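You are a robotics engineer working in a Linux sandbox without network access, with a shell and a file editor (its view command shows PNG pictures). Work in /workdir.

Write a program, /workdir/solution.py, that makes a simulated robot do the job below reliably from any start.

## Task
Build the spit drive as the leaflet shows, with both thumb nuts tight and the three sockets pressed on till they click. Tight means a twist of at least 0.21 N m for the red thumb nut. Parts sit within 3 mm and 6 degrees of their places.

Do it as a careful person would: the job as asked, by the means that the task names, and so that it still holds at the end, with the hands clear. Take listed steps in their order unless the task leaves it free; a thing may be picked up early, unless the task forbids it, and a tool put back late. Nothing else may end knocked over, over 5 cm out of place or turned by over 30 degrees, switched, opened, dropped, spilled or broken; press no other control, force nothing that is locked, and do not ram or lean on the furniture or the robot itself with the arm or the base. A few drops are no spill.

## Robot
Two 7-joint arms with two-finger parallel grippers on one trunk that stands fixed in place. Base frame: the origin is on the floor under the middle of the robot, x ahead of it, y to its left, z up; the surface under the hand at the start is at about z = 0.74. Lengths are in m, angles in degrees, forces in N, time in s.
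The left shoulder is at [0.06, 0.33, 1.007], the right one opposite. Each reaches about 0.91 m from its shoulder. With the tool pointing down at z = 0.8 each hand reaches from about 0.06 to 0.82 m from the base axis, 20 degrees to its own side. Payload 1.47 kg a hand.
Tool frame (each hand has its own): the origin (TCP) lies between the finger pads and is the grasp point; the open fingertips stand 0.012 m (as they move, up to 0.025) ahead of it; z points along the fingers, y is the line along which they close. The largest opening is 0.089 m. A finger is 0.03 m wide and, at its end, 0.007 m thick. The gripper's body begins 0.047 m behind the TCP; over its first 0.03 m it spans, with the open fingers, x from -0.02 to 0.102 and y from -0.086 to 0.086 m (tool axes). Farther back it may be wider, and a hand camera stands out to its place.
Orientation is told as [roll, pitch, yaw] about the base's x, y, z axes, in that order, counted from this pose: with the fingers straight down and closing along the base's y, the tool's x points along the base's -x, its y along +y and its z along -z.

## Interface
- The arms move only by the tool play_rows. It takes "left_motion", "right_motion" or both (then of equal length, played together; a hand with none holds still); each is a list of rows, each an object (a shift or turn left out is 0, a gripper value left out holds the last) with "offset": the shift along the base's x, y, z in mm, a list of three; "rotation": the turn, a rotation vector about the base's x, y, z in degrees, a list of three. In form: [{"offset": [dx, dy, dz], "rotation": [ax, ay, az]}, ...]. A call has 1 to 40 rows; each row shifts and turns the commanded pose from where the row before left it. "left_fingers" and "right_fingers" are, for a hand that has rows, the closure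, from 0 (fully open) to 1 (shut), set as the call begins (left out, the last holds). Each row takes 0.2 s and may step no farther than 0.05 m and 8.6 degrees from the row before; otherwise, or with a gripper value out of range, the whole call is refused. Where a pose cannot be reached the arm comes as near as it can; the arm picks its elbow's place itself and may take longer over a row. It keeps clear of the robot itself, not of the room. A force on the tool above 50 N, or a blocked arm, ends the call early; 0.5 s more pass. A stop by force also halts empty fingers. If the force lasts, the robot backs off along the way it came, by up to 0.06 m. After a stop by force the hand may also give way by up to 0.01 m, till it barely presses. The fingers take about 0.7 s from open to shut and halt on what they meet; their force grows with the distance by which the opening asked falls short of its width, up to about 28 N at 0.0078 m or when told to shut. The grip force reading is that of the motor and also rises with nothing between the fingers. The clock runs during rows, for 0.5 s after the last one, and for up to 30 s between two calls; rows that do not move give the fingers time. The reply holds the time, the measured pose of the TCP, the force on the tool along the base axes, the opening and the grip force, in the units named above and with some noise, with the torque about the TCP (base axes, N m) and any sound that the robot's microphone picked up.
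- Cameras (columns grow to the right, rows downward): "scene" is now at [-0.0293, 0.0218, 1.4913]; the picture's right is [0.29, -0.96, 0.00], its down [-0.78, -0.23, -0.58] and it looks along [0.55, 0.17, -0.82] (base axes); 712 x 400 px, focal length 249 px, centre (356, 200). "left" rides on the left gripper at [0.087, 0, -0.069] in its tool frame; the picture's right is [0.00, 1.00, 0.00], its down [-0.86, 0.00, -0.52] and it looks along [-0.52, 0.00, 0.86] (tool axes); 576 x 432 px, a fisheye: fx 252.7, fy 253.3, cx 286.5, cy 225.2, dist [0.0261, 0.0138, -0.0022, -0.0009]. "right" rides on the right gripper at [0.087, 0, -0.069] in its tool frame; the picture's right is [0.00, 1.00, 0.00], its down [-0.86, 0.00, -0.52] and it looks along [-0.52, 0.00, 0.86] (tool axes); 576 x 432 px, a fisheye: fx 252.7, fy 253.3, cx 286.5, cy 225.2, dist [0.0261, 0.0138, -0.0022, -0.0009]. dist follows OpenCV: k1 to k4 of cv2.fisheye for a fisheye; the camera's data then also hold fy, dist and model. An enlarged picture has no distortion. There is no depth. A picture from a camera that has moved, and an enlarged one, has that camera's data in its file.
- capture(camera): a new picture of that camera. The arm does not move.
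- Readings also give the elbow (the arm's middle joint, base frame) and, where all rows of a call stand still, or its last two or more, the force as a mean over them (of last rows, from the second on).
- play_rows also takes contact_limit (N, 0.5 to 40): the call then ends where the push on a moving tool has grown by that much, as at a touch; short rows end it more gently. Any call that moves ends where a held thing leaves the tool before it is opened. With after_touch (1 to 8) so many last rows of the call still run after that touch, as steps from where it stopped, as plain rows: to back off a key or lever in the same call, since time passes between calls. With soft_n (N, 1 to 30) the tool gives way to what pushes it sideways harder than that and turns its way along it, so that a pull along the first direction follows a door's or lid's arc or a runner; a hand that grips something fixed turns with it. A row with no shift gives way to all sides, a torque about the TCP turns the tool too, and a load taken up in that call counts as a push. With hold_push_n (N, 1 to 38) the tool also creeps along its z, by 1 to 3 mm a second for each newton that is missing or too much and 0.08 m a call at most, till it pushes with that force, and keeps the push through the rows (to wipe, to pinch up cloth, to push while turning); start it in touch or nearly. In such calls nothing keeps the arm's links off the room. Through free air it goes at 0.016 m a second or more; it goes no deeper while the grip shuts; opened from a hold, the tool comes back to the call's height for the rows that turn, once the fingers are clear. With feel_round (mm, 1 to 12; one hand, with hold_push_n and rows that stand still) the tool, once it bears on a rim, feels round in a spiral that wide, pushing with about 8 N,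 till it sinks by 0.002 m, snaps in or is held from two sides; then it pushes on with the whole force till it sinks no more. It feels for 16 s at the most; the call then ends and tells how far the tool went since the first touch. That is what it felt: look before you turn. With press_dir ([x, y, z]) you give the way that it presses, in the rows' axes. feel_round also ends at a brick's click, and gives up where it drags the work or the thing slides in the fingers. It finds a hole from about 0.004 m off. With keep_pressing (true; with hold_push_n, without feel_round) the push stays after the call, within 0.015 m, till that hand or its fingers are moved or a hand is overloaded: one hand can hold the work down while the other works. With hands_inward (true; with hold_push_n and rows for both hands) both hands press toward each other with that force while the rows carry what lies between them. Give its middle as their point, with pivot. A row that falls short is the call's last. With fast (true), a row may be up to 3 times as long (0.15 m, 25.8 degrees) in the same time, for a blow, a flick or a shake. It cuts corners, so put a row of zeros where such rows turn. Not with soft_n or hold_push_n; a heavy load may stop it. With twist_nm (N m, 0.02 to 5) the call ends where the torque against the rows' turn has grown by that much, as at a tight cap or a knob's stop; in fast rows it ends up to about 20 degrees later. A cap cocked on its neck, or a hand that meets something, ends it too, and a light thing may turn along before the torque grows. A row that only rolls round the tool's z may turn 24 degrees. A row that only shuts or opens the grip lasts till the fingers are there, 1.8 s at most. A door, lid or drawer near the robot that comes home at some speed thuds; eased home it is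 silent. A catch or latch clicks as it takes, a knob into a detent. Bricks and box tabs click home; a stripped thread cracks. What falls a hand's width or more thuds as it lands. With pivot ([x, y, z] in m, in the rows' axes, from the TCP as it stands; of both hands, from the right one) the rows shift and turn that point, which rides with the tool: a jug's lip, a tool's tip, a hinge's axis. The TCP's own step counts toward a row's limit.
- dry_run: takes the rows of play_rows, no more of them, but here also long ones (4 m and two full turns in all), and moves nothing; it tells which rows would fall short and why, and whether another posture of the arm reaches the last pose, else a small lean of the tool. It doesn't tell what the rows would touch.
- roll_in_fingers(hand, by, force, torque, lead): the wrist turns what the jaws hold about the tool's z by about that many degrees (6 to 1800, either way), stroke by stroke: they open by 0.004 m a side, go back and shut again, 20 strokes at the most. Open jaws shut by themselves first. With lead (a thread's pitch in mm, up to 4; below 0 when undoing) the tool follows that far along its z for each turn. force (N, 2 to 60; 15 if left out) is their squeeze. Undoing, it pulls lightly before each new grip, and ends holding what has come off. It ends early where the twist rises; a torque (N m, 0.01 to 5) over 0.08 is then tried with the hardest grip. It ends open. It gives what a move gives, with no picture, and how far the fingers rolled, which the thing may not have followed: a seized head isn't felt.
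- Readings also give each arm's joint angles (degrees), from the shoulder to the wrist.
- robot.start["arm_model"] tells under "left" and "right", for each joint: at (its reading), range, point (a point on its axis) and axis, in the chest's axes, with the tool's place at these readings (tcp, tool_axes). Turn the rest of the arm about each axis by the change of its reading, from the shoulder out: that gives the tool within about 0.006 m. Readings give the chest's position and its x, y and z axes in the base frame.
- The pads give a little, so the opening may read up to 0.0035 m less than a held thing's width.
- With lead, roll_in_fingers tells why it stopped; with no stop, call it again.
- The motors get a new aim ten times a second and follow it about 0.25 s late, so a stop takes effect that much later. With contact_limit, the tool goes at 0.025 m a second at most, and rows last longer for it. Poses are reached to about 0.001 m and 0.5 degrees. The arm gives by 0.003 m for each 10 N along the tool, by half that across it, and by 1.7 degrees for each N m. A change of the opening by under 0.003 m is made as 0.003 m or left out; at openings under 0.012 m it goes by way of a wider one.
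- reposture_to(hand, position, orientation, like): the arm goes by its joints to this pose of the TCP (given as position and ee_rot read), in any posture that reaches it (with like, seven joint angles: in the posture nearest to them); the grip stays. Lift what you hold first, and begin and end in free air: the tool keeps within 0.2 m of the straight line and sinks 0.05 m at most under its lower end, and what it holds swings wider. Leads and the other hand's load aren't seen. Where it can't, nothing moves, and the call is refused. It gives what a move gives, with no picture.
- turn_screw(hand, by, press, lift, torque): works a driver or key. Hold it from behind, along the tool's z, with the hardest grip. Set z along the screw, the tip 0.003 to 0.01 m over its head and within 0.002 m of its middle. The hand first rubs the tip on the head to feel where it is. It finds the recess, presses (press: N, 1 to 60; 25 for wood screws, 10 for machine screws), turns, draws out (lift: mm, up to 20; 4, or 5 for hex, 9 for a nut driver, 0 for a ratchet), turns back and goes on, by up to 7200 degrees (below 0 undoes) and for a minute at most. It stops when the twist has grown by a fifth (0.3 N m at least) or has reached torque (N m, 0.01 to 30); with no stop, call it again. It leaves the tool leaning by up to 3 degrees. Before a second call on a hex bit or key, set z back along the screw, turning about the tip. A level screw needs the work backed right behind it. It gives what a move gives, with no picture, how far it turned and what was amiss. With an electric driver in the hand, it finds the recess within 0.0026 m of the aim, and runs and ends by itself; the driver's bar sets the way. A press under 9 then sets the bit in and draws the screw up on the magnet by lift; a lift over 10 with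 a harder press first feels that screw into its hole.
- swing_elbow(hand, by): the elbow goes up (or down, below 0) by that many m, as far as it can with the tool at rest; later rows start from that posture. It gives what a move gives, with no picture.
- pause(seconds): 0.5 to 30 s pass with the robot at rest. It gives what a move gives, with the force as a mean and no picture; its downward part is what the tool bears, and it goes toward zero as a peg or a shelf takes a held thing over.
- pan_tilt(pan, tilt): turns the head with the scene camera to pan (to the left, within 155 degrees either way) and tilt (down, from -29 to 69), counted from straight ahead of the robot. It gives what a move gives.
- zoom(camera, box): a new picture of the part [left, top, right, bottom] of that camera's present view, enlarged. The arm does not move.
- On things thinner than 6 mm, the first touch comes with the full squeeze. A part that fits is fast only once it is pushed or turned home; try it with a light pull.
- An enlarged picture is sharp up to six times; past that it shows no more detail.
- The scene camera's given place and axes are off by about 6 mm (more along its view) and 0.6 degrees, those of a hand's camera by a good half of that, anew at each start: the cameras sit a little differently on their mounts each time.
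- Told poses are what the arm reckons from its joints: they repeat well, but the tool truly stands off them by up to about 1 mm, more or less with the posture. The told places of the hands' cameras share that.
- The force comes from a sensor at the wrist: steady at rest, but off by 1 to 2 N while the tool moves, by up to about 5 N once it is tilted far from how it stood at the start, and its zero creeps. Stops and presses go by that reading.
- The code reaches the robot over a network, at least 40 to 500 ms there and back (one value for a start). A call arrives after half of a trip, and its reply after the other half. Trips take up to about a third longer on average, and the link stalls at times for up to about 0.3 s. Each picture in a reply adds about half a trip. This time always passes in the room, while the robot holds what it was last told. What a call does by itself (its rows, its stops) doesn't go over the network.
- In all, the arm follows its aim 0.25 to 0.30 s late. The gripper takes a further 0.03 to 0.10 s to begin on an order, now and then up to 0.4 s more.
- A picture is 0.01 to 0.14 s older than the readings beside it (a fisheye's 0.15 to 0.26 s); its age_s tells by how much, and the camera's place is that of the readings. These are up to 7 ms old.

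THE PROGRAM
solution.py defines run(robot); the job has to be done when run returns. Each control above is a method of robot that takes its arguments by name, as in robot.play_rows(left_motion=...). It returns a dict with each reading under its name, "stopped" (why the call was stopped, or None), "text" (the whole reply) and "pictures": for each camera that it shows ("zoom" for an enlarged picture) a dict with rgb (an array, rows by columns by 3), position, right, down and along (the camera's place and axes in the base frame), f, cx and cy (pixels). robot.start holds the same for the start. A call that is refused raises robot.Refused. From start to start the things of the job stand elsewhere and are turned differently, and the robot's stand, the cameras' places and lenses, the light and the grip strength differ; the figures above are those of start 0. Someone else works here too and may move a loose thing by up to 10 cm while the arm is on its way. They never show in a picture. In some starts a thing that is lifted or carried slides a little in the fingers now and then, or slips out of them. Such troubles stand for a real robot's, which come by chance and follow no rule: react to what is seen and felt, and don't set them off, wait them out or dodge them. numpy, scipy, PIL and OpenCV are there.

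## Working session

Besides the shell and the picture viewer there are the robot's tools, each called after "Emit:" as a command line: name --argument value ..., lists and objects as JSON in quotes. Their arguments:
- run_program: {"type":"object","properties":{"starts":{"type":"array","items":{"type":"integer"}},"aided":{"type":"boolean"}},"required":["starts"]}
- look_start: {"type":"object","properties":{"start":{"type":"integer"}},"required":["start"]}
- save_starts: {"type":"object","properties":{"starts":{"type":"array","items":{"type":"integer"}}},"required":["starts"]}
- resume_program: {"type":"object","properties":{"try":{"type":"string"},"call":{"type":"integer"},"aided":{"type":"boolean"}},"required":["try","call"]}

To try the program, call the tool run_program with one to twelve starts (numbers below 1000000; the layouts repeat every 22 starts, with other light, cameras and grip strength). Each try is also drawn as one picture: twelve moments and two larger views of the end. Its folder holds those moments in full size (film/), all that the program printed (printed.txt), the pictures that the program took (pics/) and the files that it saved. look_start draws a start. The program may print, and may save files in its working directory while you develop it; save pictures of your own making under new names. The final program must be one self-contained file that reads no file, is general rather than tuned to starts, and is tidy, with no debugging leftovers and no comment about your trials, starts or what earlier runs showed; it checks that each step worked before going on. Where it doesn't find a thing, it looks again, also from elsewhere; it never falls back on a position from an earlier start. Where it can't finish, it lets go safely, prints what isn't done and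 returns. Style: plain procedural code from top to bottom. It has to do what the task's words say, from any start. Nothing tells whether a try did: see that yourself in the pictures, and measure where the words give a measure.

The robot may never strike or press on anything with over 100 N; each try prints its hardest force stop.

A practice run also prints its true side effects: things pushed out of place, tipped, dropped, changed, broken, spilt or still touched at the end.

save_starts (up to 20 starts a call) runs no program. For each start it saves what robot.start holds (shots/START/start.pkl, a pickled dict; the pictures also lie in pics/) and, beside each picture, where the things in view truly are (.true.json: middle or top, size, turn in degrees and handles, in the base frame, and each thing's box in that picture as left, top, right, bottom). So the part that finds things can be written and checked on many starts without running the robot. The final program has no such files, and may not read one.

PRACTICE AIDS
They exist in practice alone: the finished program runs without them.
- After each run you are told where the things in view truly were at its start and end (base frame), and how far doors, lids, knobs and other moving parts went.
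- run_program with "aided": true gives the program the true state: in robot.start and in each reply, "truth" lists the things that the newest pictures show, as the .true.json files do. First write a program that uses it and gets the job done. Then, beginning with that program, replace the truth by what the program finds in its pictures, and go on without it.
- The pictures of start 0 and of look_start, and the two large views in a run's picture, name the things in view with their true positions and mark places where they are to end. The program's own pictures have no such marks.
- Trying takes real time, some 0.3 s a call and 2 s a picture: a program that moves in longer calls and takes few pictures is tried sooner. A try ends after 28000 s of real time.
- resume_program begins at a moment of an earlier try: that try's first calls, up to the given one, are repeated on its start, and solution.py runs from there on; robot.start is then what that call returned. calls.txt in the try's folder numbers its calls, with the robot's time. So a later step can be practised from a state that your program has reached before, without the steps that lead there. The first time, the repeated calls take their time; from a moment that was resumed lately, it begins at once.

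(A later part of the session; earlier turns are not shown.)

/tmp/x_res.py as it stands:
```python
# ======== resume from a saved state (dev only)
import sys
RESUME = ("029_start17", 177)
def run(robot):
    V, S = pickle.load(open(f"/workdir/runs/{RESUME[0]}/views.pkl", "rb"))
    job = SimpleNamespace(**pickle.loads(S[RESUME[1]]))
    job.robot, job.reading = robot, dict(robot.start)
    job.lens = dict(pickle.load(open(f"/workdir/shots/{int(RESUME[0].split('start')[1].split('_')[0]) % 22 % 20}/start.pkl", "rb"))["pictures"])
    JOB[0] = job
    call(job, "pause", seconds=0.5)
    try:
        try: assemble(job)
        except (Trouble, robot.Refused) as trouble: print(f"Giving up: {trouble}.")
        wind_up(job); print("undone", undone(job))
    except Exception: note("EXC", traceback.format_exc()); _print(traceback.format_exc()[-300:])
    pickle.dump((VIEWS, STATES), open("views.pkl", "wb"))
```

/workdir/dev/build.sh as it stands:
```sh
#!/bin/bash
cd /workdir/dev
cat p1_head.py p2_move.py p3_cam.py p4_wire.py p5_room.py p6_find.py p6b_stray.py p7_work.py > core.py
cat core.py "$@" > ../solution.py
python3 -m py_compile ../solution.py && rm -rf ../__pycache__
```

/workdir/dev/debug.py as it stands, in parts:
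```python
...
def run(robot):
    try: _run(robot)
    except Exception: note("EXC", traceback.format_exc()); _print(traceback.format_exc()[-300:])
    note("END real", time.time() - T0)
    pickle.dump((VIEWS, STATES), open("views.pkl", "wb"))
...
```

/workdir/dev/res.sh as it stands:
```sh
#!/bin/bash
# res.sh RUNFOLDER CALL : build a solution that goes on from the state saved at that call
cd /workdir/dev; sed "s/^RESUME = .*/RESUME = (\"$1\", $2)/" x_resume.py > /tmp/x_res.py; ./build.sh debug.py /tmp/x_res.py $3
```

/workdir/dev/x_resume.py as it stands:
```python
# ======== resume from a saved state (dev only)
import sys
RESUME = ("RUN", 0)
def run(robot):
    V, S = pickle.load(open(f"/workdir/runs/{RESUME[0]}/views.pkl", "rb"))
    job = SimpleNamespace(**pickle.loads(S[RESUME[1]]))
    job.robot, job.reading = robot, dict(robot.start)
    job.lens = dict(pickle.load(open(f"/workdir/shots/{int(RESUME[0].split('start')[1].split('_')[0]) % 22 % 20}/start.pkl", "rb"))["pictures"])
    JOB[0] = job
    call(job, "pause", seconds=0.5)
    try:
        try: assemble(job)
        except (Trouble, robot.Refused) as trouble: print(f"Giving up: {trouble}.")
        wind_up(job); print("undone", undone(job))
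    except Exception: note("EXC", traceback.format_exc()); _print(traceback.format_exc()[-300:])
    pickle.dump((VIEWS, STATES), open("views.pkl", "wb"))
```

```bash
cd /workdir; grep -v ' \. \|  parts' runs/036_start17/log.txt | cut -c1-200 | sed -n 5,40p
```

```text
#5 373s plan bar 3 left [  0.491   0.132   0.773 -89.451   0.   ] [  0.674   0.11    0.836 -90.008   0.   ] 8.13 
#13 390s FORCED SLIP 12 13 [  0.656   0.11    0.872 -89.9     0.   ]
#16 394s truly [(' bar', [0.545, 0.12, 0.744], -88.0, 0, [0.74, 0.748]), ('rest', [0.46, 0.134, 0.747], -93.0, 0, [0.74, 0.754])]
#16 394s PRINT the bar slipped out of the fingers; trying again
#21 408s seat bar [ 0.6 -0.2  0.6] -0.26 0.24 [ 0.656 -0.281  0.531] 0.24
#32 424s knocked [879.178  54.698  93.058] [457.678 134.573  86.5  ]
#32 424s == move_part bar 50
#34 430s measure bar [ 10.312   1.75  -14.312] 0.88
#34 430s drag -33.32
#36 438s measure bar [-0.75   0.25   0.313] 0.87
#36 438s plan bar 3 left [ 0.544  0.12   0.766 91.784  0.   ] [ 0.674  0.11   0.836 89.992  0.   ] 7.56 
#45 456s grip bar [-0.187  1.031  0.094] 0.00 0.00 0.70 [0.701 0.712 0.712]
#48 462s touch -0.40
#51 466s seat bar [-0.9  0.6 -0.3] -0.08 0.81 [-0.938  0.656 -0.312] 0.81
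#51 466s == move_part thumb nut 0
#53 472s measure thumb nut [0.075 0.75  0.   ] 0.94
#53 472s plan thumb nut 6 left [  0.531  -0.17    0.77  -42.      0.   ] [ 0.674  0.288  0.861 -6.008  0.   ] 7.21 
#62 493s grip thumb nut [ 0.394 -0.788  0.056] -0.00 0.00 0.85 [0.845 0.854 0.854]
#68 502s touch -0.30
#71 505s seat thumb nut [ 0.1 -0.1  7.6] -54.30 0.92 [ 0.094 -0.094  7.563] 0.92
#71 505s EXC Traceback (most recent call last):
  File "solution.py", line 1940, in run
    try: assemble(job)
         ~~~~~~~~^^^^^
  File "solution.py", line 1817, in assemble
    work_on(job, kind, failures[kind])
    ~~~~~~~^^^^^^^^^^^^^^^^^^^^^^^^^^^
  File "solution.py", line 1797, in work_on
    (tighten if kind == "thumb nut" else press_home)(job, placed_parts[0])
    ~~~~~~~~~~~~~~~~~~~~~~~~~~~~~~~~~~~~~~~~~~~~~~~~^^^^^^^^^^^^^^^^^^^^^^
  File "solution.py", line 1970, in tighten
    if "stop" in open("/workdir/dev/frac.txt").read(): raise SystemError
                                                       ^^^^^^^^^^^^^^^^^
SystemError
```

```bash
cd /workdir/dev; sed -i 's/    try: _run(robot)$/    try: _run(robot)/' debug.py; sed -i 's/except Exception: note("EXC"/except SystemError: pass\n    except Exception: note("EXC"/' x_resume.py; echo "1.0 go stop" > frac.txt; ./res.sh 029_start17 177 x_bar.py
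```

```text
(no output)
```

Emit:
resume_program --try "029_start17" --call 177 --aided true

```text
start 17: the program ran to its end; ended at 443 s after 36 calls; force stops 0; side effects: none; picture: runs/037_start17/film.png
truly, at the start (base frame, m): large brass gear middle [0.722, 0.433, 0.763], turned -119.0 degrees; large brass gear middle [0.591, 0.555, 0.763], turned 32.0 degrees; large brass gear middle [0.776, 0.041, 0.763], turned -96.0 degrees; small white gear middle [0.652, -0.236, 0.752], turned -158.0 degrees; spacer sleeve middle [0.589, 0.347, 0.753], turned 67.0 degrees; small white gear middle [0.784, -0.104, 0.752], turned -143.0 degrees; spacer sleeve middle [0.728, 0.519, 0.753], turned -145.0 degrees; blue bearing bar middle [0.491, 0.132, 0.758], turned -89.0 degrees; red thumb nut middle [0.531, -0.17, 0.749], turned 28.0 degrees; red thumb nut middle [0.734, -0.258, 0.749], turned 82.0 degrees; black spit socket middle [0.597, 0.04, 0.756], turned 87.0 degrees; black spit socket middle [0.454, -0.121, 0.756], turned 103.0 degrees; black spit socket middle [0.632, -0.346, 0.756], turned -50.0 degrees; bar rest middle [0.491, 0.132, 0.747], turned -89.0 degrees
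truly, at the end (base frame, m): large brass gear middle [0.675, 0.11, 0.813], turned -144.0 degrees; large brass gear middle [0.675, 0.223, 0.813], turned 18.0 degrees; large brass gear middle [0.675, -0.003, 0.813], turned -108.0 degrees; small white gear middle [0.675, 0.053, 0.802], turned -137.0 degrees; spacer sleeve middle [0.675, -0.068, 0.803], turned 1.0 degrees; small white gear middle [0.675, 0.166, 0.802], turned -135.0 degrees; blue bearing bar middle [0.676, 0.11, 0.82], turned -90.0 degrees; red thumb nut middle [0.675, 0.288, 0.841], turned 66.0 degrees; red thumb nut middle [0.734, -0.258, 0.749], turned 82.0 degrees; black spit socket middle [0.597, 0.04, 0.756], turned 87.0 degrees; black spit socket middle [0.454, -0.121, 0.756], turned 103.0 degrees; black spit socket middle [0.632, -0.346, 0.756], turned -50.0 degrees; bar rest middle [0.491, 0.132, 0.747], turned -89.0 degrees; leaflet middle [0.974, 0.061, 0.873], turned -87.0 degrees
the bar slipped out of the fingers; trying again
```

```bash
cd /workdir; grep -v ' \. \|  parts' runs/037_start17/log.txt | cut -c1-170 | sed -n 6,40p; echo "0.42 go stop" > dev/frac.txt
```

```text
#10 387s FORCED SLIP 13 13 [  0.675   0.11    0.873 -89.899   0.3  ]
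#13 393s truly [(' bar', [0.676, 0.11, 0.82], -90.0, 0, [0.816, 0.824]), ('rest', [0.491, 0.132, 0.747], -89.0, 0, [0.74, 0.754])]
#13 393s PRINT the bar slipped out of the fingers; trying again
#18 405s seat bar [ 1.4  0.6 -0.7] -0.31 0.76 [ 1.312  0.563 -0.781] 0.76
#18 405s == move_part thumb nut 0
#20 409s measure thumb nut [-0.225  0.675  0.   ] 0.96
#20 409s plan thumb nut 6 left [  0.53  -0.17   0.77 -42.     0.  ] [ 0.674  0.288  0.861 -6.008  0.   ] 7.18 
#27 429s grip thumb nut [0.225 0.338 0.675] 0.00 0.00 0.87 [0.871 0.868 0.868]
#33 439s touch 0.10
#36 442s seat thumb nut [ 0.1 -0.2  7.6] -54.09 0.93 [-0.188 -0.094  7.188] 0.93
```

Emit:
resume_program --try "029_start17" --call 177 --aided true

```text
start 17: the program ran to its end; ended at 483 s after 61 calls; force stops 0; side effects: none; picture: runs/038_start17/film.png
truly, at the start (base frame, m): large brass gear middle [0.722, 0.433, 0.763], turned -119.0 degrees; large brass gear middle [0.591, 0.555, 0.763], turned 32.0 degrees; large brass gear middle [0.776, 0.041, 0.763], turned -96.0 degrees; small white gear middle [0.652, -0.236, 0.752], turned -158.0 degrees; spacer sleeve middle [0.589, 0.347, 0.753], turned 67.0 degrees; small white gear middle [0.784, -0.104, 0.752], turned -143.0 degrees; spacer sleeve middle [0.728, 0.519, 0.753], turned -145.0 degrees; blue bearing bar middle [0.491, 0.132, 0.758], turned -89.0 degrees; red thumb nut middle [0.531, -0.17, 0.749], turned 28.0 degrees; red thumb nut middle [0.734, -0.258, 0.749], turned 82.0 degrees; black spit socket middle [0.597, 0.04, 0.756], turned 87.0 degrees; black spit socket middle [0.454, -0.121, 0.756], turned 103.0 degrees; black spit socket middle [0.632, -0.346, 0.756], turned -50.0 degrees; bar rest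 middle [0.491, 0.132, 0.747], turned -89.0 degrees
truly, at the end (base frame, m): large brass gear middle [0.675, 0.11, 0.813], turned -144.0 degrees; large brass gear middle [0.675, 0.223, 0.813], turned 18.0 degrees; large brass gear middle [0.675, -0.003, 0.813], turned -108.0 degrees; small white gear middle [0.675, 0.053, 0.802], turned -137.0 degrees; spacer sleeve middle [0.675, -0.069, 0.803], turned 2.0 degrees; small white gear middle [0.675, 0.166, 0.802], turned -135.0 degrees; blue bearing bar middle [0.675, 0.11, 0.82], turned -90.0 degrees; red thumb nut middle [0.675, 0.288, 0.841], turned 66.0 degrees; red thumb nut middle [0.734, -0.258, 0.749], turned 82.0 degrees; black spit socket middle [0.597, 0.04, 0.756], turned 87.0 degrees; black spit socket middle [0.454, -0.121, 0.756], turned 103.0 degrees; black spit socket middle [0.632, -0.346, 0.756], turned -50.0 degrees; bar rest middle [0.468, 0.134, 0.747], turned -98.0 degrees; leaflet middle [0.974, 0.061, 0.873], turned -87.0 degrees
the bar slipped out of the fingers; trying again
```

```bash
cd /workdir; grep -v ' \. \|  parts' runs/038_start17/log.txt | cut -c1-170 | sed -n 6,40p
```

```text
#12 387s FORCED SLIP 5 13 [  0.534   0.117   0.803 -89.6    -0.   ]
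#15 392s truly [(' bar', [0.547, 0.117, 0.744], -90.0, 0, [0.74, 0.748]), ('rest', [0.468, 0.134, 0.747], -98.0, 0, [0.74, 0.754])]
#15 392s PRINT the bar slipped out of the fingers; trying again
#27 408s knocked [879.553  54.698  93.058] [465.928 134.948  81.56 ]
#27 408s == move_part bar 50
#29 414s measure bar [ 10.125   2.188 -13.813] 0.86
#29 414s drag -31.94
#31 422s measure bar [-0.375  0.125 -0.437] 0.86
#31 422s plan bar 3 left [ 0.546  0.117  0.766 89.78   0.   ] [ 0.674  0.11   0.836 89.992  0.   ] 7.40 
#37 436s grip bar [-0.562  1.312  0.188] 0.00 0.00 0.75 [0.755 0.754 0.754]
#40 442s touch -0.65
#43 445s seat bar [-0.8  0.  -0.2] -0.09 0.81 [-0.75   0.094 -0.312] 0.81
#43 445s == move_part thumb nut 0
#45 450s measure thumb nut [0.075 0.825 0.   ] 0.95
#45 450s plan thumb nut 6 left [  0.531  -0.17    0.77  -42.      0.   ] [ 0.674  0.288  0.861 -6.008  0.   ] 8.10 
#52 469s grip thumb nut [0.506 0.225 0.45 ] 0.00 0.00 0.83 [0.83  0.848 0.848]
#58 479s touch -0.20
#61 482s seat thumb nut [ 0.5 -0.2  7.8] -54.09 0.92 [ 0.188 -0.188  7.375] 0.93
```

```bash
cd /workdir/dev; cat p6b_stray.py; sed -n '/^def edge_field/,/^def grid_of/p;/^def fit_held/,$p' p4_wire.py
```

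```text
# ---------------------------------------------------------------- parts that have fallen
# A stray is a part in any attitude: its middle is that of its widest tier, and its axes turn it about that.

@lru_cache
def solid(kind):
    """Points all over the faces of a part's tiers, about its middle."""
    rings = [ring(radius, z, count=int(radius + 3)) for outer, *ends in KINDS[kind].tiers / MM
             for z in ends for radius in np.arange(outer, 0, -8)]
    return np.vstack(rings)[:, :3] - KINDS[kind].waist * UP


@lru_cache
def rims(kind, from_above, rough):
    """A part's edges that are there from whatever side it is seen."""
    spec = KINDS[kind]
    pieces = [ring(radius - 0.15, z) for radius, *ends in spec.tiers[kind in TEETH:] / MM for z in ends]
    if kind in TEETH:
        face = 10 * from_above
        blurred = ring(35, face) if kind == "brass gear" else spokes(20.5, face, 36)
        pieces.append(blurred if rough else placed(teeth(kind), 0, (face - 10) * MM * UP))
    if kind == "socket":
        pieces += [ring(6.3, 32) if rough else square_hole(), ring(6.3, 0)] + [ring(13.35, 11)] * (not rough)
    else:
        pieces += [ring(4.6, 0), ring(4.6, spec.height / MM)]
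    return np.vstack(pieces)


def stray_outline(kind, axes, eye, rough):
    """The edges of a stray, about its middle, that show from the direction of the eye, evenly spaced as seen."""
    spec, eye = KINDS[kind], eye @ axes / np.linalg.norm(eye)
    sides = [flanks(*tier, bearing(eye)) for tier in spec.tiers[kind in TEETH:] / MM]
    outline = np.vstack([rims(kind, eye[2] > 0, rough)] + sides)
    rays = outline[:, None, :3] + np.geomspace(MM, 0.06, 16)[:, None] * eye
    off_axis, heights = np.hypot(rays[..., 0], rays[..., 1]), rays[..., 2]
    inside = [(off_axis < 0.96 * radius) & (heights > bottom) & (heights < top) for radius, bottom, top in spec.tiers]
    outline = outline[~np.any(inside, axis=(0, 2))]
    seen = outline[:, :3] @ (turn_z(bearing(eye)) @ turn_y(np.degrees(np.arccos(eye[2]))))[:, :2]
    outline = outline[np.unique((seen / (0.004 if rough else 0.0025)).round() @ [1, 1000], return_index=True)[1]]
    return np.c_[(outline[:, :3] - spec.waist * UP) @ axes.T, outline[:, 3:6] @ axes.T]


def new_hunt(job, kind, views):
    """A search in some pictures; the part rests on top of what is known, or at the base also under its deck."""
    heights = height_map(job, job.parts)
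    ground = -widened(-heights, 4 * MM)
    at_base = widened(heights, KINDS[kind].radius) > DECK - MM
    return SimpleNamespace(job=job, kind=kind, views=views, heights=heights,
                           grounds=[(ground, ground > 0), (np.where(ground < DECK - MM, ground, TABLE), at_base)])


def stray_scores(hunt, middles, axes, blur, power, shown=None):
    """How well the pictures show a stray at each of the places; a gear that is seen edge on tells nothing.

    Rough scores are told which picture shows which place; fine ones leave out the edges that are hidden.
    """
    scores, weights = np.zeros(len(middles)), np.full(len(middles), 0.3)
    for index, view in enumerate(hunt.views):
        eye = view.position - middles.mean(0)
        if hunt.kind in TEETH and abs(eye @ axes[:, 2]) < 0.3 * np.linalg.norm(eye):
            continue
        outline = stray_outline(hunt.kind, axes, eye, shown is not None)
        if shown is None:
            points = outline[:, :3] + middles.mean(0)
            seen = in_picture(view, points, 2) & unhidden(hunt.job, hunt.heights, view.position, points + 2 * MM * UP)
            outline, weight = outline[seen], seen.mean()
        else:
            weight = shown[index]
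        if np.any(weight):
            scores, weights = scores + weight * edge_scores(view, outline, middles, blur, power), weights + weight
    return scores / weights


def stray_places(hunt, places):
    """Those of the places that have edges and the right colour and are no known part; and which picture shows which."""
    job, radius = hunt.job, KINDS[hunt.kind].radius
    across, back, _ = ((places - np.r_[job.leaflet[:2], 0]) @ turn_z(job.leaflet[2])).T
    places = places[(abs(across) > LEAFLET_HALF) | (back > -0.01)]
    shown, likely = np.zeros((2, len(hunt.views), len(places)), bool)
    for index, view in enumerate(hunt.views):
        shown[index] = in_picture(view, places, 8)
        rays = (places - view.position) / np.linalg.norm(places - view.position, axis=1)[:, None]
        for part in (part for part in job.parts if part.kind != "bar"):
            for size, bottom, top in KINDS[part.kind].tiers[part.kind in TEETH and part.kind != hunt.kind:]:
                off_ray = np.cross(rays, part.foot + (bottom + top) / 2 * UP - view.position)
                shown[index] &= np.linalg.norm(off_ray, axis=1) > size + 4 * MM
        if shown[index].any():
            pixels = project(view, places[:, None] + ring(0.8 * radius / MM, 0)[:, :3]).astype(np.float32)
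            edges = np.linalg.norm(cv2.remap(edge_field(view, 1, 1.0), pixels, None, cv2.INTER_NEAREST), axis=2)
            likely[index] = shown[index] & (edges.mean(1) > 0.25) & has_colour(view, hunt.kind, places, 0.5)
    places, shown, likely = places[likely.any(0)], shown[:, likely.any(0)], likely[:, likely.any(0)]
    shown &= [unhidden(job, hunt.heights, view.position, places) for view in hunt.views]
    kept = (likely & shown).sum(0) > 0.45 * shown.sum(0)
    return places[kept], shown[:, kept]


def guess_strays(hunt, centre, reach):
    """For each attitude and ground, where near a point a resting part best fits the pictures."""
    kind, guesses = hunt.kind, []
    step = 0.005 if kind == "brass gear" else 0.0025
    spots = centre[:2] + grid_of(*[np.arange(-reach, reach, step)] * 2)
    for ground, where in hunt.grounds:
        places = np.c_[spots, height_at(ground, spots) + 0.012]
        places, shown = stray_places(hunt, places[height_at(where, spots) & in_free_air(hunt.job, hunt.heights, places)])
        uneven = np.ptp(height_at(ground, places[:, None, :2] + solid(kind)[:, :2]), axis=1) > 3 * MM
        for lean in np.arange(0, 91 if kind == "sleeve" else 181, 22.5):
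            tried = uneven | (lean in (0, 90, 180) or lean == 135 and kind in TEETH)
            for azimuth in np.linspace(0, 360, 1 + int(19 * toward(lean)[1]), endpoint=False) if tried.any() else []:
                axes = turn_z(azimuth) @ turn_y(lean)
                points, middles = solid(kind) @ axes.T, places[tried]
                middles[:, 2] = (height_at(ground, middles[:, None] + points) - points[:, 2]).max(1)
                scores = stray_scores(hunt, middles, axes, 0.7 * step - 0.5 * MM, 1.0, shown[:, tried])
                guesses.append(SimpleNamespace(middle=middles[scores.argmax()], axes=axes, ground=ground, quality=scores.max()))
    return sorted(guesses, key=lambda guess: -guess.quality)


def fit_stray(hunt, guess):
    """Improve a guess in all the ways that a part can move; one picture doesn't tell its height."""
    middle, axes, spec = guess.middle, guess.axes, KINDS[hunt.kind]
    ways = grid_of((0, -1, 1), (0, -1, 1), (0, -1, 1) if len(hunt.views) > 1 else [0])
    spins = np.linspace(0, spec.period, 6 if spec.period else 1, endpoint=False)
    for step in MM * np.array([2, 2, 1.5, 1.5, 1, 1, 0.5]):
        leans = Rotation.from_rotvec(grid_of((0, -1, 1), (0, -1, 1), [0]) * 1.5 * step / (spec.radius + 0.006)).as_matrix()
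        for turns in ([turn_z(spin) for spin in spins], leans):
            middles = middle + step * ways
            scores = np.array([stray_scores(hunt, middles, axes @ turn, 0.5 * step, 0.8) for turn in turns])
            i, j = np.unravel_index(scores.argmax(), scores.shape)
            middle, axes = middles[j], axes @ turns[i]
        spins = np.unique(np.array([0, -1, 1]) * spec.period * step / 0.012)
    if hunt.kind == "sleeve" and axes[2, 2] < 0:
        axes = axes @ turn_y(180)
    body = middle + solid(hunt.kind) @ axes.T
    sunk = np.clip((height_at(guess.ground, body) - body[:, 2]).max() - 3 * MM, 0, 4 * MM)
    quality = stray_scores(hunt, middle[None], axes, 0.25 * MM, 1.0)[0] - 0.025 * sunk / MM
    return SimpleNamespace(kind=hunt.kind, middle=middle, axes=axes, quality=quality)


def spot_strays(hunt, centre, reach):
    """The places round a centre where the pictures may show a stray, the likeliest first."""
    tiles = centre[:2] + grid_of(*(np.arange(-half, half + MM, 0.05) for half in reach))
    guesses = [guess for tile in tiles for guess in guess_strays(hunt, tile, 0.025)[:1] if untried(hunt.job, guess.middle)]
    guesses = sorted(guesses, key=lambda guess: -guess.quality)[:8]
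    for guess in guesses:
        guess.quality += fit_stray(hunt, guess).quality
    note("hunch", hunt.kind, *[f"{g.quality:.2f}{(g.middle * 1000).round()}" for g in sorted(guesses, key=lambda guess: -guess.quality)[:4]])
    return [guess.middle for guess in sorted(guesses, key=lambda guess: -guess.quality)
            if guess.quality > (0.25 if hunt.kind == "brass gear" else 0.7)]


def views_round(job, point, away, radius, count):
    """Pictures of a place from several of the sides that have it in sight."""
    hand, heights, views = nearer_hand(job, point), height_map(job, job.parts), []
    camera, camera_turn = job.mount[hand]
    for turn, tilt in SIDES:
        axes = tool_axes(outward(job, hand, point) + turn, tilt)
        place = point - axes @ (camera + camera_turn @ [0, -0.15 * away, away])
        pose = vantage(job, hand, place, max(place[2], HOVER), turn, tilt)
        if len(views) < count and unhidden(job, heights, pose[:3] + axes @ camera, point[None] + 0.004 * UP)[0]:
            with suppress(Trouble):
                travel(job, hand, pose, opening=FULL_OPEN, rest=2)
                views.append(look(job, hand, point, radius))
    return views


def examine(job, kind, point):
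    """Look closely at a place from three sides; returns the stray that is there, or None."""
    hunt = new_hunt(job, kind, views_round(job, point, 0.24, KINDS[kind].radius + 0.05, 3))
    strays = [fit_stray(hunt, guess) for guess in guess_strays(hunt, point, 0.03)[:10]] if len(hunt.views) > 1 else []
    stray = max(strays, key=lambda stray: stray.quality, default=None)
    note("stray", kind, len(hunt.views), *([stray.middle / MM, stray.axes[:, 2], stray.quality] if stray else [0.0]))
    if stray and stray.quality > (0.3 if kind == "brass gear" else 0.47):
        return stray
    job.cleared.append(point)
    return None


def find_stray(job, kind, views, centre, reach, tries):
    """Look closely at the likeliest places in these pictures till a stray is found."""
    for point in spot_strays(new_hunt(job, kind, views), centre, reach)[:tries] if views else []:
        stray = untried(job, point) and examine(job, kind, point)
        if stray:
            return stray
    return None


def search_round(job, kind, point):
    """Look for a part that was lost near a point."""
    centre = np.r_[point[:2], height_at(widened(height_map(job, []), 0.01), point) + 0.012]
    centre[2] = min(centre[2], DECK + 0.05)
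    return find_stray(job, kind, views_round(job, centre, 0.34, 0.17, 4), centre, (0.125, 0.125), 3)


def stray_grips(job, stray):
    """Ways to grip a stray, with their costs: best across its axis, with room to tilt it upright, or else any way."""
    spec, axis = KINDS[stray.kind], stray.axes[:, 2]
    by_hub = stray.kind in TEETH and axis[2] > 0.5
    radius, bottom, top = spec.tiers[1] if by_hub else max(spec.tiers, key=lambda tier: tier[0])
    foot, body = stray.middle - spec.waist * axis, stray.middle + solid(stray.kind) @ stray.axes.T
    contact, wide = foot + (bottom + top) / 2 * axis, widened(height_map(job, job.parts, stray.middle), 3 * MM)
    asides, depths = grid_of(MM * np.arange(-15, 16, 5), (0.012, 0.007, 0.004, 0.001)).T
    for head, play in grid_of(bearing(axis) + np.arange(0, 360, 15), (2 * PLAY, 0.8 * PLAY)):
        skew = min(abs(axis[:2] @ toward(head + 90)), 1)
        width = 2 * radius * np.sqrt(1 - skew ** 2) + (top - bottom) * skew
        opening = min(width + play, FULL_OPEN)
        points = gripper_points(opening) + (tip_depth(width) - tip_depth(opening)) * UP
        for tilt in range(LEANS[0], 71, 10):
            axes = tool_axes(head, tilt)
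            places = contact - np.c_[asides, 0 * asides, tip_depth(width) - depths] @ axes.T
            skins = places[:, None] + points @ axes.T
            free = in_free_air(job, wide, skins - 1.5 * MM * UP, 3 * MM).all(1)
            if by_hub:
                free &= ((skins - foot) @ axis).min(1) > bottom + 2 * MM
            lean = wrap(np.degrees(np.arctan2(axis[:2] @ toward(head), axis[2])), 180.1 if stray.kind == "sleeve" else 360)
            last = np.clip(tilt + lean, *LEANS) if skew < 0.27 else 0
            up = axes @ tool_axes(head, last)[2]
            for index in np.flatnonzero(free):
                lowest = min((body @ up).min(), (skins[index] @ up).min())
                cost = (abs(tilt + lean - last) + 40 * skew if skew < 0.27 else 130 + 60 * (skew < 0.96)) + 40 * (tilt > LEANS[1])
                cost += 0.15 * (abs(tilt) + abs(last)) + (
                    3 * ((body @ up).min() - lowest) + 1.5 * abs(asides[index]) - 2 * depths[index] - play) / MM
                yield SimpleNamespace(cost=cost, take=np.r_[places[index], head, tilt], opening=opening, skew=skew,
                                      turn=last - tilt, foot=stray.middle + (lowest - stray.middle @ up) * up)


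def plan_rescue(job, stray):
    """The best grip on a stray that a hand can come to, from above or else along its fingers."""
    wide, plans = widened(height_map(job, job.parts, stray.middle), 2 * MM), []
    for grip in stray_grips(job, stray):
        for hand in HANDS:
            out = outward(job, hand, stray.middle)
            wrist = wrap(grip.take[3] - out)
            take = np.r_[grip.take[:3], out + wrist, grip.take[4]]
            if abs(wrist) < WRIST_RANGE + 8:
                plans.append(SimpleNamespace(**{**vars(grip), "cost": grip.cost + 0.06 * abs(wrist), "take": take, "hand": hand}))
    for plan in sorted(plans, key=lambda plan: plan.cost):
        axes, points = tool_axes(*plan.take[3:]), gripper_points(plan.opening)
        if max(stretch(job, plan.hand, pose) for pose in (plan.take, hovering(plan.take))) > FULL_STRETCH:
            continue
        skin = np.vstack([plan.take[:3] + points @ axes.T, stray.middle + 4 * MM * UP + 0.8 * solid(stray.kind) @ stray.axes.T])
        for way in (0.01 * UP, -0.09 * axes[:, 2]):
            path = skin + np.linspace(0.2, 1, 9)[:, None, None] * way
            if in_free_air(job, wide, path, 2 * MM).all() and (path[-1, :, 2] > height_at(wide, path[-1])).all():
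                plan.before = plan.take + np.r_[way, 0, 0]
                return plan
    raise Trouble(f"there is no room to take the fallen {stray.kind}")


def edge_field(view, blur, power):
    """Each pixel's edge direction as a doubled angle; power 1 leaves the contrast out."""
    blur = round(max(blur, 0.8) * 2) / 2
    if (blur, power) not in view.edges:
        image = cv2.GaussianBlur(np.sqrt(view.rgb.astype(np.float32) + 8), (0, 0), blur)
        gx, gy = cv2.Sobel(image, cv2.CV_32F, 1, 0), cv2.Sobel(image, cv2.CV_32F, 0, 1)
        energy = (gx * gx + gy * gy).sum(2)
        scale = (energy + 4 * np.median(energy) + 0.02 / blur ** 2) ** -power
        view.edges[blur, power] = np.dstack([(gx * gx - gy * gy).sum(2) * scale, 2 * (gx * gy).sum(2) * scale])
    return view.edges[blur, power]


def edge_scores(view, outline, shifts, blur, power=1.0):
    """How well the picture's edges follow the outline at each of the shifts (blur in m)."""
    distance = np.linalg.norm(shifts.mean(0) + outline[:, :3].mean(0) - view.position)
    field = edge_field(view, blur * view.f / distance, power).astype(np.float32)
    points = ((outline[:, :3] - view.position) @ view.axes).astype(np.float32)
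    along = (outline[:, 3:6] @ view.axes).astype(np.float32)
    cx, cy, f = np.float32([*view.centre, view.f])
    scores = []
    for batch in np.array_split((shifts @ view.axes).astype(np.float32), len(shifts) // 4000 + 1):
        depth = np.maximum(batch[:, 2:] + points[:, 2], 0.001)
        x, y = (batch[:, :1] + points[:, 0]) / depth, (batch[:, 1:2] + points[:, 1]) / depth
        dx, dy = along[:, 0] - x * along[:, 2], along[:, 1] - y * along[:, 2]
        edge = cv2.remap(field, cx + f * x, cy + f * y, cv2.INTER_LINEAR)
        agreement = edge[..., 0] * (dy * dy - dx * dx) - edge[..., 1] * 2 * dx * dy
        scores.append((agreement / (dx * dx + dy * dy + 1e-9)).mean(1))
    return np.concatenate(scores)


def grid_of(*axes):
def fit_held(view, kind, foot, yaw, head, span):
    """Fit a part between the fingers, in axes that are turned to the head: it can only lean about y."""
    frame = turn_z(head)
    turned = SimpleNamespace(**{**vars(view), "position": view.position @ frame, "axes": frame.T @ view.axes})
    outline = placed(outline_of(kind, 0), yaw - head)
    if "gear" in kind:
        ahead, aside = outline[:, 0], abs(outline[:, 1])
        outline = outline[(outline[:, 6] == 0) | (ahead > 0.003 + 0.4 * (KINDS[kind].radius - aside))]
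    pose, quality = fit(turned, outline, [*foot @ frame, 0, 0], span, (1.5 if kind == "bar" else 0.9) * MM)
    return frame @ pose[:3], pose[3] + yaw, pose[4], quality
```

```bash
cd /workdir/dev
./build.sh debug.py; cp core.py core_v7a.py; cat lg.py
```

```text
import sys,re
ARG=' '.join(sys.argv[1:]); full='full' in ARG; N=0
for l in sys.stdin:
    l=l.rstrip(); w=l.split(); nums=[float(x) for x in re.findall(r'-?\d+\.\d*(?:e[-+]\d+)?',l)]
    tag=w[2] if len(w)>2 and l[0]=='#' else ''
    if not full:
        if tag=='plan' and 'RELAY' not in l and nums[-1]<45 and abs(nums[4])<20: continue
        if tag=='grip' and sum(x*x for x in nums[:3])**.5<2.0 and abs(nums[4])<2.2 and abs(nums[3])<3.5 and nums[5]>0.42: continue
        if tag=='touch' and abs(nums[0])<1.5: continue
        if tag=='base' and nums[-1]>0.35: continue
        if tag=='calib' and w[4]=='6' and int(w[6])>0.8*int(w[5]): continue
        if tag=='measure' and sum(x*x for x in nums[:3])**.5<(15 if 'bar' in l else 4) and nums[-1]>(0.42 if 'brass' in l else 0.6): continue
        if tag=='seat' and nums[4]<0.33 and nums[-1]<0.36: continue
        if tag=='hunch' or tag=='stray' and nums[-1]<0.4 or tag in('touch','help') and abs(nums[-1])<50 and 'v' not in ARG: continue
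        if tag=='way' and not any(nums[:3]) and w[-1]=='0': continue
        if tag=='press' and 'True' in l and abs(nums[0]-5)<2: continue
        if tag=='push' and 'True' in l: continue
        if tag=='seat' and nums[4]>0.5 and (abs(nums[2])<3 or 'nut' in l and abs(nums[2]-7.3)<2 or 'socket' in l and abs(nums[2]-5)<2.5) and not ('brass' in l and abs(nums[3])>4): continue
    N+=1
    if N<=30 or full or 'END' in l or 'EXC' in l: print(re.sub(' +',' ',l)[:150])
```

Emit:
run_program --starts '[22,23,24,25,27,33,36,41]' --aided true

```text
start 22: the program ran to its end; ended at 21 s after 17 calls; force stops 0; side effects: none; picture: runs/039_start22/film.png
truly, at the start (base frame, m): large brass gear middle [0.676, 0.308, 0.763], turned 22.0 degrees; large brass gear middle [0.586, 0.49, 0.763], turned -28.0 degrees; large brass gear middle [0.463, 0.516, 0.763], turned 135.0 degrees; small white gear middle [0.761, -0.156, 0.752], turned 71.0 degrees; spacer sleeve middle [0.453, 0.608, 0.753], turned 97.0 degrees; small white gear middle [0.493, -0.242, 0.752], turned -52.0 degrees; spacer sleeve middle [0.339, 0.32, 0.753], turned -162.0 degrees; blue bearing bar middle [0.434, 0.24, 0.758], turned -93.0 degrees; red thumb nut middle [0.395, -0.215, 0.749], turned 168.0 degrees; red thumb nut middle [0.51, -0.046, 0.749], turned -60.0 degrees; black spit socket middle [0.348, -0.157, 0.756], turned -149.0 degrees; black spit socket middle [0.437, -0.097, 0.756], turned 139.0 degrees; black spit socket middle [0.711, -0.289, 0.756], turned 67.0 degrees; bar rest middle [0.434, 0.24, 0.747], turned -93.0 degrees
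truly, at the end (base frame, m): large brass gear middle [0.676, 0.308, 0.763], turned 22.0 degrees; large brass gear middle [0.586, 0.49, 0.763], turned -28.0 degrees; large brass gear middle [0.463, 0.516, 0.763], turned 135.0 degrees; small white gear middle [0.761, -0.156, 0.752], turned 71.0 degrees; spacer sleeve middle [0.453, 0.608, 0.753], turned 97.0 degrees; small white gear middle [0.493, -0.242, 0.752], turned -52.0 degrees; spacer sleeve middle [0.339, 0.32, 0.753], turned -162.0 degrees; blue bearing bar middle [0.434, 0.24, 0.758], turned -93.0 degrees; red thumb nut middle [0.395, -0.215, 0.749], turned 168.0 degrees; red thumb nut middle [0.51, -0.046, 0.749], turned -60.0 degrees; black spit socket middle [0.348, -0.157, 0.756], turned -149.0 degrees; black spit socket middle [0.437, -0.097, 0.756], turned 139.0 degrees; black spit socket middle [0.711, -0.289, 0.756], turned 67.0 degrees
Giving up: the base is not to be seen.
Not done: brass gear, white gear, sleeve, bar, thumb nut, socket

start 23: the program ran to its end; ended at 1122 s after 431 calls; force stops 0; side effects: none; picture: runs/039_start23/film.png
truly, at the start (base frame, m): large brass gear middle [0.679, 0.399, 0.763], turned 138.0 degrees; large brass gear middle [0.386, 0.447, 0.763], turned 22.0 degrees; large brass gear middle [0.419, 0.264, 0.763], turned -146.0 degrees; small white gear middle [0.381, -0.272, 0.752], turned -88.0 degrees; spacer sleeve middle [0.25, 0.33, 0.753], turned -174.0 degrees; small white gear middle [0.472, -0.347, 0.752], turned -38.0 degrees; spacer sleeve middle [0.365, 0.166, 0.753], turned 57.0 degrees; blue bearing bar middle [0.29, -0.094, 0.758], turned -89.0 degrees; red thumb nut middle [0.321, -0.438, 0.749], turned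 -130.0 degrees; red thumb nut middle [0.601, -0.272, 0.749], turned -14.0 degrees; black spit socket middle [0.415, -0.132, 0.756], turned 170.0 degrees; black spit socket middle [0.536, -0.254, 0.756], turned 138.0 degrees; black spit socket middle [0.59, -0.412, 0.756], turned 166.0 degrees; bar rest middle [0.29, -0.094, 0.747], turned -89.0 degrees
truly, at the end (base frame, m): large brass gear middle [0.475, -0.04, 0.813], turned 88.0 degrees; large brass gear middle [0.475, 0.073, 0.813], turned -18.0 degrees; large brass gear middle [0.475, -0.153, 0.813], turned 177.0 degrees; small white gear middle [0.475, 0.017, 0.802], turned -74.0 degrees; spacer sleeve middle [0.475, 0.138, 0.803], turned 176.0 degrees; small white gear middle [0.475, -0.097, 0.802], turned -10.0 degrees; spacer sleeve middle [0.475, -0.218, 0.803], turned 52.0 degrees; blue bearing bar middle [0.476, -0.04, 0.82], turned -90.0 degrees; red thumb nut middle [0.475, -0.218, 0.833], turned -93.0 degrees; red thumb nut middle [0.475, 0.138, 0.833], turned 26.0 degrees; black spit socket middle [0.475, -0.04, 0.841], turned 90.0 degrees; black spit socket middle [0.475, 0.073, 0.841], turned -90.0 degrees; black spit socket middle [0.475, -0.153, 0.841], turned -180.0 degrees
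something is in the fingers' way to the sleeve; trying again
the sleeve is not where it was; trying again
the thumb nut is not where it was; trying again
no hand can take the socket to its place; trying again
Standing a fallen socket up.
The spit drive is built.

start 24: the program ran to its end; ended at 994 s after 383 calls; force stops 0; side effects: none; picture: runs/039_start24/film.png
truly, at the start (base frame, m): large brass gear middle [0.686, 0.162, 0.763], turned 111.0 degrees; large brass gear middle [0.59, 0.453, 0.763], turned -147.0 degrees; large brass gear middle [0.548, 0.216, 0.763], turned -41.0 degrees; small white gear middle [0.742, -0.328, 0.752], turned 174.0 degrees; spacer sleeve middle [0.698, 0.244, 0.753], turned 40.0 degrees; small white gear middle [0.541, -0.446, 0.752], turned -108.0 degrees; spacer sleeve middle [0.676, 0.3, 0.753], turned -126.0 degrees; blue bearing bar middle [0.398, 0.017, 0.758], turned -101.0 degrees; red thumb nut middle [0.656, -0.047, 0.749], turned -15.0 degrees; red thumb nut middle [0.385, -0.238, 0.749], turned -177.0 degrees; black spit socket middle [0.505, -0.542, 0.756], turned -112.0 degrees; black spit socket middle [0.339, -0.3, 0.756], turned 109.0 degrees; black spit socket middle [0.411, -0.493, 0.756], turned 13.0 degrees; bar rest middle [0.398, 0.017, 0.747], turned -101.0 degrees
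truly, at the end (base frame, m): large brass gear middle [0.575, -0.153, 0.813], turned 88.0 degrees; large brass gear middle [0.575, 0.073, 0.813], turned 179.0 degrees; large brass gear middle [0.575, -0.04, 0.813], turned -55.0 degrees; small white gear middle [0.575, 0.017, 0.802], turned -163.0 degrees; spacer sleeve middle [0.575, -0.218, 0.803], turned -2.0 degrees; small white gear middle [0.575, -0.096, 0.802], turned -101.0 degrees; spacer sleeve middle [0.575, 0.138, 0.803], turned 146.0 degrees; blue bearing bar middle [0.575, -0.04, 0.82], turned -90.0 degrees; red thumb nut middle [0.575, 0.138, 0.833], turned 29.0 degrees; red thumb nut middle [0.575, -0.218, 0.833], turned 176.0 degrees; black spit socket middle [0.575, -0.153, 0.841], turned -90.0 degrees; black spit socket middle [0.575, 0.073, 0.841], turned 90.0 degrees; black spit socket middle [0.575, -0.04, 0.841], turned 91.0 degrees
The spit drive is built.

start 25: the program ran to its end; ended at 1159 s after 437 calls; force stops 1, the hardest at 55 N; side effects: none; picture: runs/039_start25/film.png
truly, at the start (base frame, m): large brass gear middle [0.627, 0.356, 0.763], turned 25.0 degrees; large brass gear middle [0.473, 0.574, 0.763], turned -64.0 degrees; large brass gear middle [0.445, 0.372, 0.763], turned -52.0 degrees; small white gear middle [0.653, -0.247, 0.752], turned -69.0 degrees; spacer sleeve middle [0.347, 0.447, 0.753], turned 78.0 degrees; small white gear middle [0.51, -0.174, 0.752], turned -30.0 degrees; spacer sleeve middle [0.353, 0.384, 0.753], turned -80.0 degrees; blue bearing bar middle [0.399, 0.087, 0.758], turned -94.0 degrees; red thumb nut middle [0.39, -0.312, 0.749], turned 77.0 degrees; red thumb nut middle [0.503, -0.019, 0.749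], turned 26.0 degrees; black spit socket middle [0.498, 0.106, 0.756], turned 86.0 degrees; black spit socket middle [0.368, -0.159, 0.756], turned 126.0 degrees; black spit socket middle [0.737, -0.377, 0.756], turned -80.0 degrees; bar rest middle [0.399, 0.087, 0.747], turned -94.0 degrees
truly, at the end (base frame, m): large brass gear middle [0.575, -0.053, 0.813], turned -4.0 degrees; large brass gear middle [0.575, 0.173, 0.813], turned -106.0 degrees; large brass gear middle [0.575, 0.06, 0.813], turned -74.0 degrees; small white gear middle [0.575, 0.003, 0.802], turned -71.0 degrees; spacer sleeve middle [0.575, 0.238, 0.803], turned 140.0 degrees; small white gear middle [0.575, 0.116, 0.802], turned 16.0 degrees; spacer sleeve middle [0.575, -0.118, 0.803], turned 178.0 degrees; blue bearing bar middle [0.574, 0.06, 0.82], turned -90.0 degrees; red thumb nut middle [0.575, -0.118, 0.833], turned 90.0 degrees; red thumb nut middle [0.575, 0.238, 0.833], turned 130.0 degrees; black spit socket middle [0.575, 0.173, 0.841], turned 89.0 degrees; black spit socket middle [0.575, 0.06, 0.841], turned 179.0 degrees; black spit socket middle [0.575, -0.053, 0.841], turned -91.0 degrees
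the fingers did not get the thumb nut; trying again
the thumb nut is not where it was; trying again
Standing a fallen thumb nut up.
The spit drive is built.

start 27: the program ran to its end; ended at 7 s after 3 calls; force stops 0; side effects: none; picture: runs/039_start27/film.png
truly, at the start (base frame, m): large brass gear middle [0.727, 0.195, 0.763], turned -106.0 degrees; large brass gear middle [0.689, 0.429, 0.763], turned 104.0 degrees; large brass gear middle [0.506, 0.406, 0.763], turned -21.0 degrees; small white gear middle [0.578, -0.379, 0.752], turned -16.0 degrees; spacer sleeve middle [0.401, 0.305, 0.753], turned 163.0 degrees; small white gear middle [0.728, 0.075, 0.752], turned 46.0 degrees; spacer sleeve middle [0.606, 0.553, 0.753], turned -112.0 degrees; blue bearing bar middle [0.496, 0.108, 0.758], turned -104.0 degrees; red thumb nut middle [0.469, -0.214, 0.749], turned -17.0 degrees; red thumb nut middle [0.557, -0.156, 0.749], turned 87.0 degrees; black spit socket middle [0.447, -0.296, 0.756], turned 44.0 degrees; black spit socket middle [0.41, -0.156, 0.756], turned -175.0 degrees; black spit socket middle [0.662, -0.157, 0.756], turned 117.0 degrees; bar rest middle [0.496, 0.108, 0.747], turned -104.0 degrees
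truly, at the end (base frame, m): large brass gear middle [0.727, 0.195, 0.763], turned -106.0 degrees; large brass gear middle [0.689, 0.429, 0.763], turned 104.0 degrees; large brass gear middle [0.506, 0.406, 0.763], turned -21.0 degrees; small white gear middle [0.578, -0.379, 0.752], turned -16.0 degrees; spacer sleeve middle [0.401, 0.305, 0.753], turned 163.0 degrees; small white gear middle [0.728, 0.075, 0.752], turned 46.0 degrees; spacer sleeve middle [0.606, 0.553, 0.753], turned -112.0 degrees; blue bearing bar middle [0.496, 0.108, 0.758], turned -104.0 degrees; red thumb nut middle [0.469, -0.214, 0.749], turned -17.0 degrees; red thumb nut middle [0.557, -0.156, 0.749], turned 87.0 degrees; black spit socket middle [0.447, -0.296, 0.756], turned 44.0 degrees; black spit socket middle [0.41, -0.156, 0.756], turned -175.0 degrees; black spit socket middle [0.662, -0.157, 0.756], turned 117.0 degrees
Giving up: no such method.
Not done: brass gear, white gear, sleeve, bar, thumb nut, socket

start 33: the program ran to its end; ended at 915 s after 380 calls; force stops 1, the hardest at 50 N; side effects: none; picture: runs/039_start33/film.png
truly, at the start (base frame, m): large brass gear middle [0.582, 0.209, 0.763], turned 130.0 degrees; large brass gear middle [0.517, 0.596, 0.763], turned -85.0 degrees; large brass gear middle [0.331, 0.529, 0.763], turned -139.0 degrees; small white gear middle [0.552, -0.077, 0.752], turned 118.0 degrees; spacer sleeve middle [0.567, 0.45, 0.753], turned -161.0 degrees; small white gear middle [0.384, -0.217, 0.752], turned -30.0 degrees; spacer sleeve middle [0.318, 0.353, 0.753], turned 147.0 degrees; blue bearing bar middle [0.289, 0.099, 0.758], turned -89.0 degrees; red thumb nut middle [0.586, 0.081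, 0.749], turned 10.0 degrees; red thumb nut middle [0.402, -0.355, 0.749], turned 39.0 degrees; black spit socket middle [0.379, -0.132, 0.756], turned -14.0 degrees; black spit socket middle [0.636, -0.142, 0.756], turned 132.0 degrees; black spit socket middle [0.403, -0.037, 0.756], turned -123.0 degrees; bar rest middle [0.289, 0.099, 0.747], turned -89.0 degrees; leaflet middle [0.78, 0.156, 0.873], turned -96.0 degrees
truly, at the end (base frame, m): large brass gear middle [0.475, 0.047, 0.813], turned 106.0 degrees; large brass gear middle [0.475, 0.273, 0.813], turned -107.0 degrees; large brass gear middle [0.475, 0.16, 0.813], turned -164.0 degrees; small white gear middle [0.475, 0.216, 0.802], turned 137.0 degrees; spacer sleeve middle [0.475, 0.338, 0.803], turned -81.0 degrees; small white gear middle [0.475, 0.103, 0.802], turned -12.0 degrees; spacer sleeve middle [0.475, -0.018, 0.803], turned 51.0 degrees; blue bearing bar middle [0.475, 0.161, 0.82], turned -90.0 degrees; red thumb nut middle [0.475, 0.338, 0.833], turned 37.0 degrees; red thumb nut middle [0.475, -0.018, 0.833], turned 75.0 degrees; black spit socket middle [0.475, 0.16, 0.841], turned -1.0 degrees; black spit socket middle [0.475, 0.047, 0.841], turned -180.0 degrees; black spit socket middle [0.475, 0.273, 0.841], turned 1.0 degrees
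the fingers did not get the thumb nut; trying again
the thumb nut is not where it was; trying again
The spit drive is built.

start 36: the program ran to its end; ended at 1012 s after 425 calls; force stops 1, the hardest at 50 N; side effects: none; picture: runs/039_start36/film.png
truly, at the start (base frame, m): large brass gear middle [0.726, 0.081, 0.763], turned 3.0 degrees; large brass gear middle [0.7, 0.327, 0.763], turned -96.0 degrees; large brass gear middle [0.579, 0.28, 0.763], turned 104.0 degrees; small white gear middle [0.452, -0.377, 0.752], turned -58.0 degrees; spacer sleeve middle [0.644, 0.417, 0.753], turned 8.0 degrees; small white gear middle [0.836, -0.338, 0.752], turned 11.0 degrees; spacer sleeve middle [0.464, 0.247, 0.753], turned -66.0 degrees; blue bearing bar middle [0.467, 0.007, 0.758], turned -91.0 degrees; red thumb nut middle [0.738, -0.457, 0.749], turned -98.0 degrees; red thumb nut middle [0.709, -0.065, 0.749], turned 84.0 degrees; black spit socket middle [0.541, -0.179, 0.756], turned 14.0 degrees; black spit socket middle [0.405, -0.186, 0.756], turned -175.0 degrees; black spit socket middle [0.627, -0.46, 0.756], turned 160.0 degrees; bar rest middle [0.467, 0.007, 0.747], turned -91.0 degrees
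truly, at the end (base frame, m): large brass gear middle [0.625, -0.103, 0.813], turned -1.0 degrees; large brass gear middle [0.625, 0.123, 0.813], turned -109.0 degrees; large brass gear middle [0.625, 0.01, 0.813], turned 90.0 degrees; small white gear middle [0.625, -0.046, 0.802], turned -44.0 degrees; spacer sleeve middle [0.626, 0.188, 0.803], turned -82.0 degrees; small white gear middle [0.625, 0.067, 0.802], turned 18.0 degrees; spacer sleeve middle [0.625, -0.168, 0.803], turned -83.0 degrees; blue bearing bar middle [0.626, 0.01, 0.82], turned -90.0 degrees; red thumb nut middle [0.625, -0.168, 0.833], turned -54.0 degrees; red thumb nut middle [0.625, 0.188, 0.833], turned 129.0 degrees; black spit socket middle [0.625, 0.123, 0.841], turned -1.0 degrees; black spit socket middle [0.625, 0.01, 0.841], turned 180.0 degrees; black spit socket middle [0.625, -0.103, 0.841], turned -180.0 degrees
the thumb nut slipped out of the fingers; trying again
The spit drive is built.

start 41: the program ran to its end; ended at 1151 s after 470 calls; force stops 0; side effects: none; picture: runs/039_start41/film.png
truly, at the start (base frame, m): large brass gear middle [0.569, 0.288, 0.763], turned -112.0 degrees; large brass gear middle [0.358, 0.577, 0.763], turned -27.0 degrees; large brass gear middle [0.363, 0.427, 0.763], turned 2.0 degrees; small white gear middle [0.554, 0.077, 0.752], turned 1.0 degrees; spacer sleeve middle [0.531, 0.483, 0.753], turned -18.0 degrees; small white gear middle [0.398, -0.082, 0.752], turned 144.0 degrees; spacer sleeve middle [0.398, 0.141, 0.753], turned 29.0 degrees; blue bearing bar middle [0.308, 0.177, 0.758], turned -92.0 degrees; red thumb nut middle [0.608, -0.069, 0.749], turned -43.0 degrees; red thumb nut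 middle [0.427, -0.357, 0.749], turned 139.0 degrees; black spit socket middle [0.283, -0.092, 0.756], turned -69.0 degrees; black spit socket middle [0.653, -0.144, 0.756], turned 73.0 degrees; black spit socket middle [0.303, -0.324, 0.756], turned -173.0 degrees; bar rest middle [0.308, 0.177, 0.747], turned -92.0 degrees
truly, at the end (base frame, m): large brass gear middle [0.475, 0.047, 0.813], turned -126.0 degrees; large brass gear middle [0.475, 0.273, 0.813], turned -54.0 degrees; large brass gear middle [0.475, 0.16, 0.813], turned -19.0 degrees; small white gear middle [0.475, 0.217, 0.802], turned -15.0 degrees; spacer sleeve middle [0.475, 0.338, 0.803], turned 68.0 degrees; small white gear middle [0.475, 0.104, 0.802], turned 136.0 degrees; spacer sleeve middle [0.475, -0.018, 0.803], turned -64.0 degrees; blue bearing bar middle [0.475, 0.161, 0.82], turned -90.0 degrees; red thumb nut middle [0.475, 0.338, 0.833], turned -7.0 degrees; red thumb nut middle [0.475, -0.018, 0.833], turned 114.0 degrees; black spit socket middle [0.475, 0.273, 0.841], turned -1.0 degrees; black spit socket middle [0.475, 0.16, 0.841], turned 90.0 degrees; black spit socket middle [0.475, 0.047, 0.841], turned -179.0 degrees
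the thumb nut slipped out of the fingers; trying again
Standing a fallen thumb nut up.
the thumb nut slipped out of the fingers; trying again
Standing a fallen thumb nut up.
Standing a fallen thumb nut up.
The spit drive is built.
```

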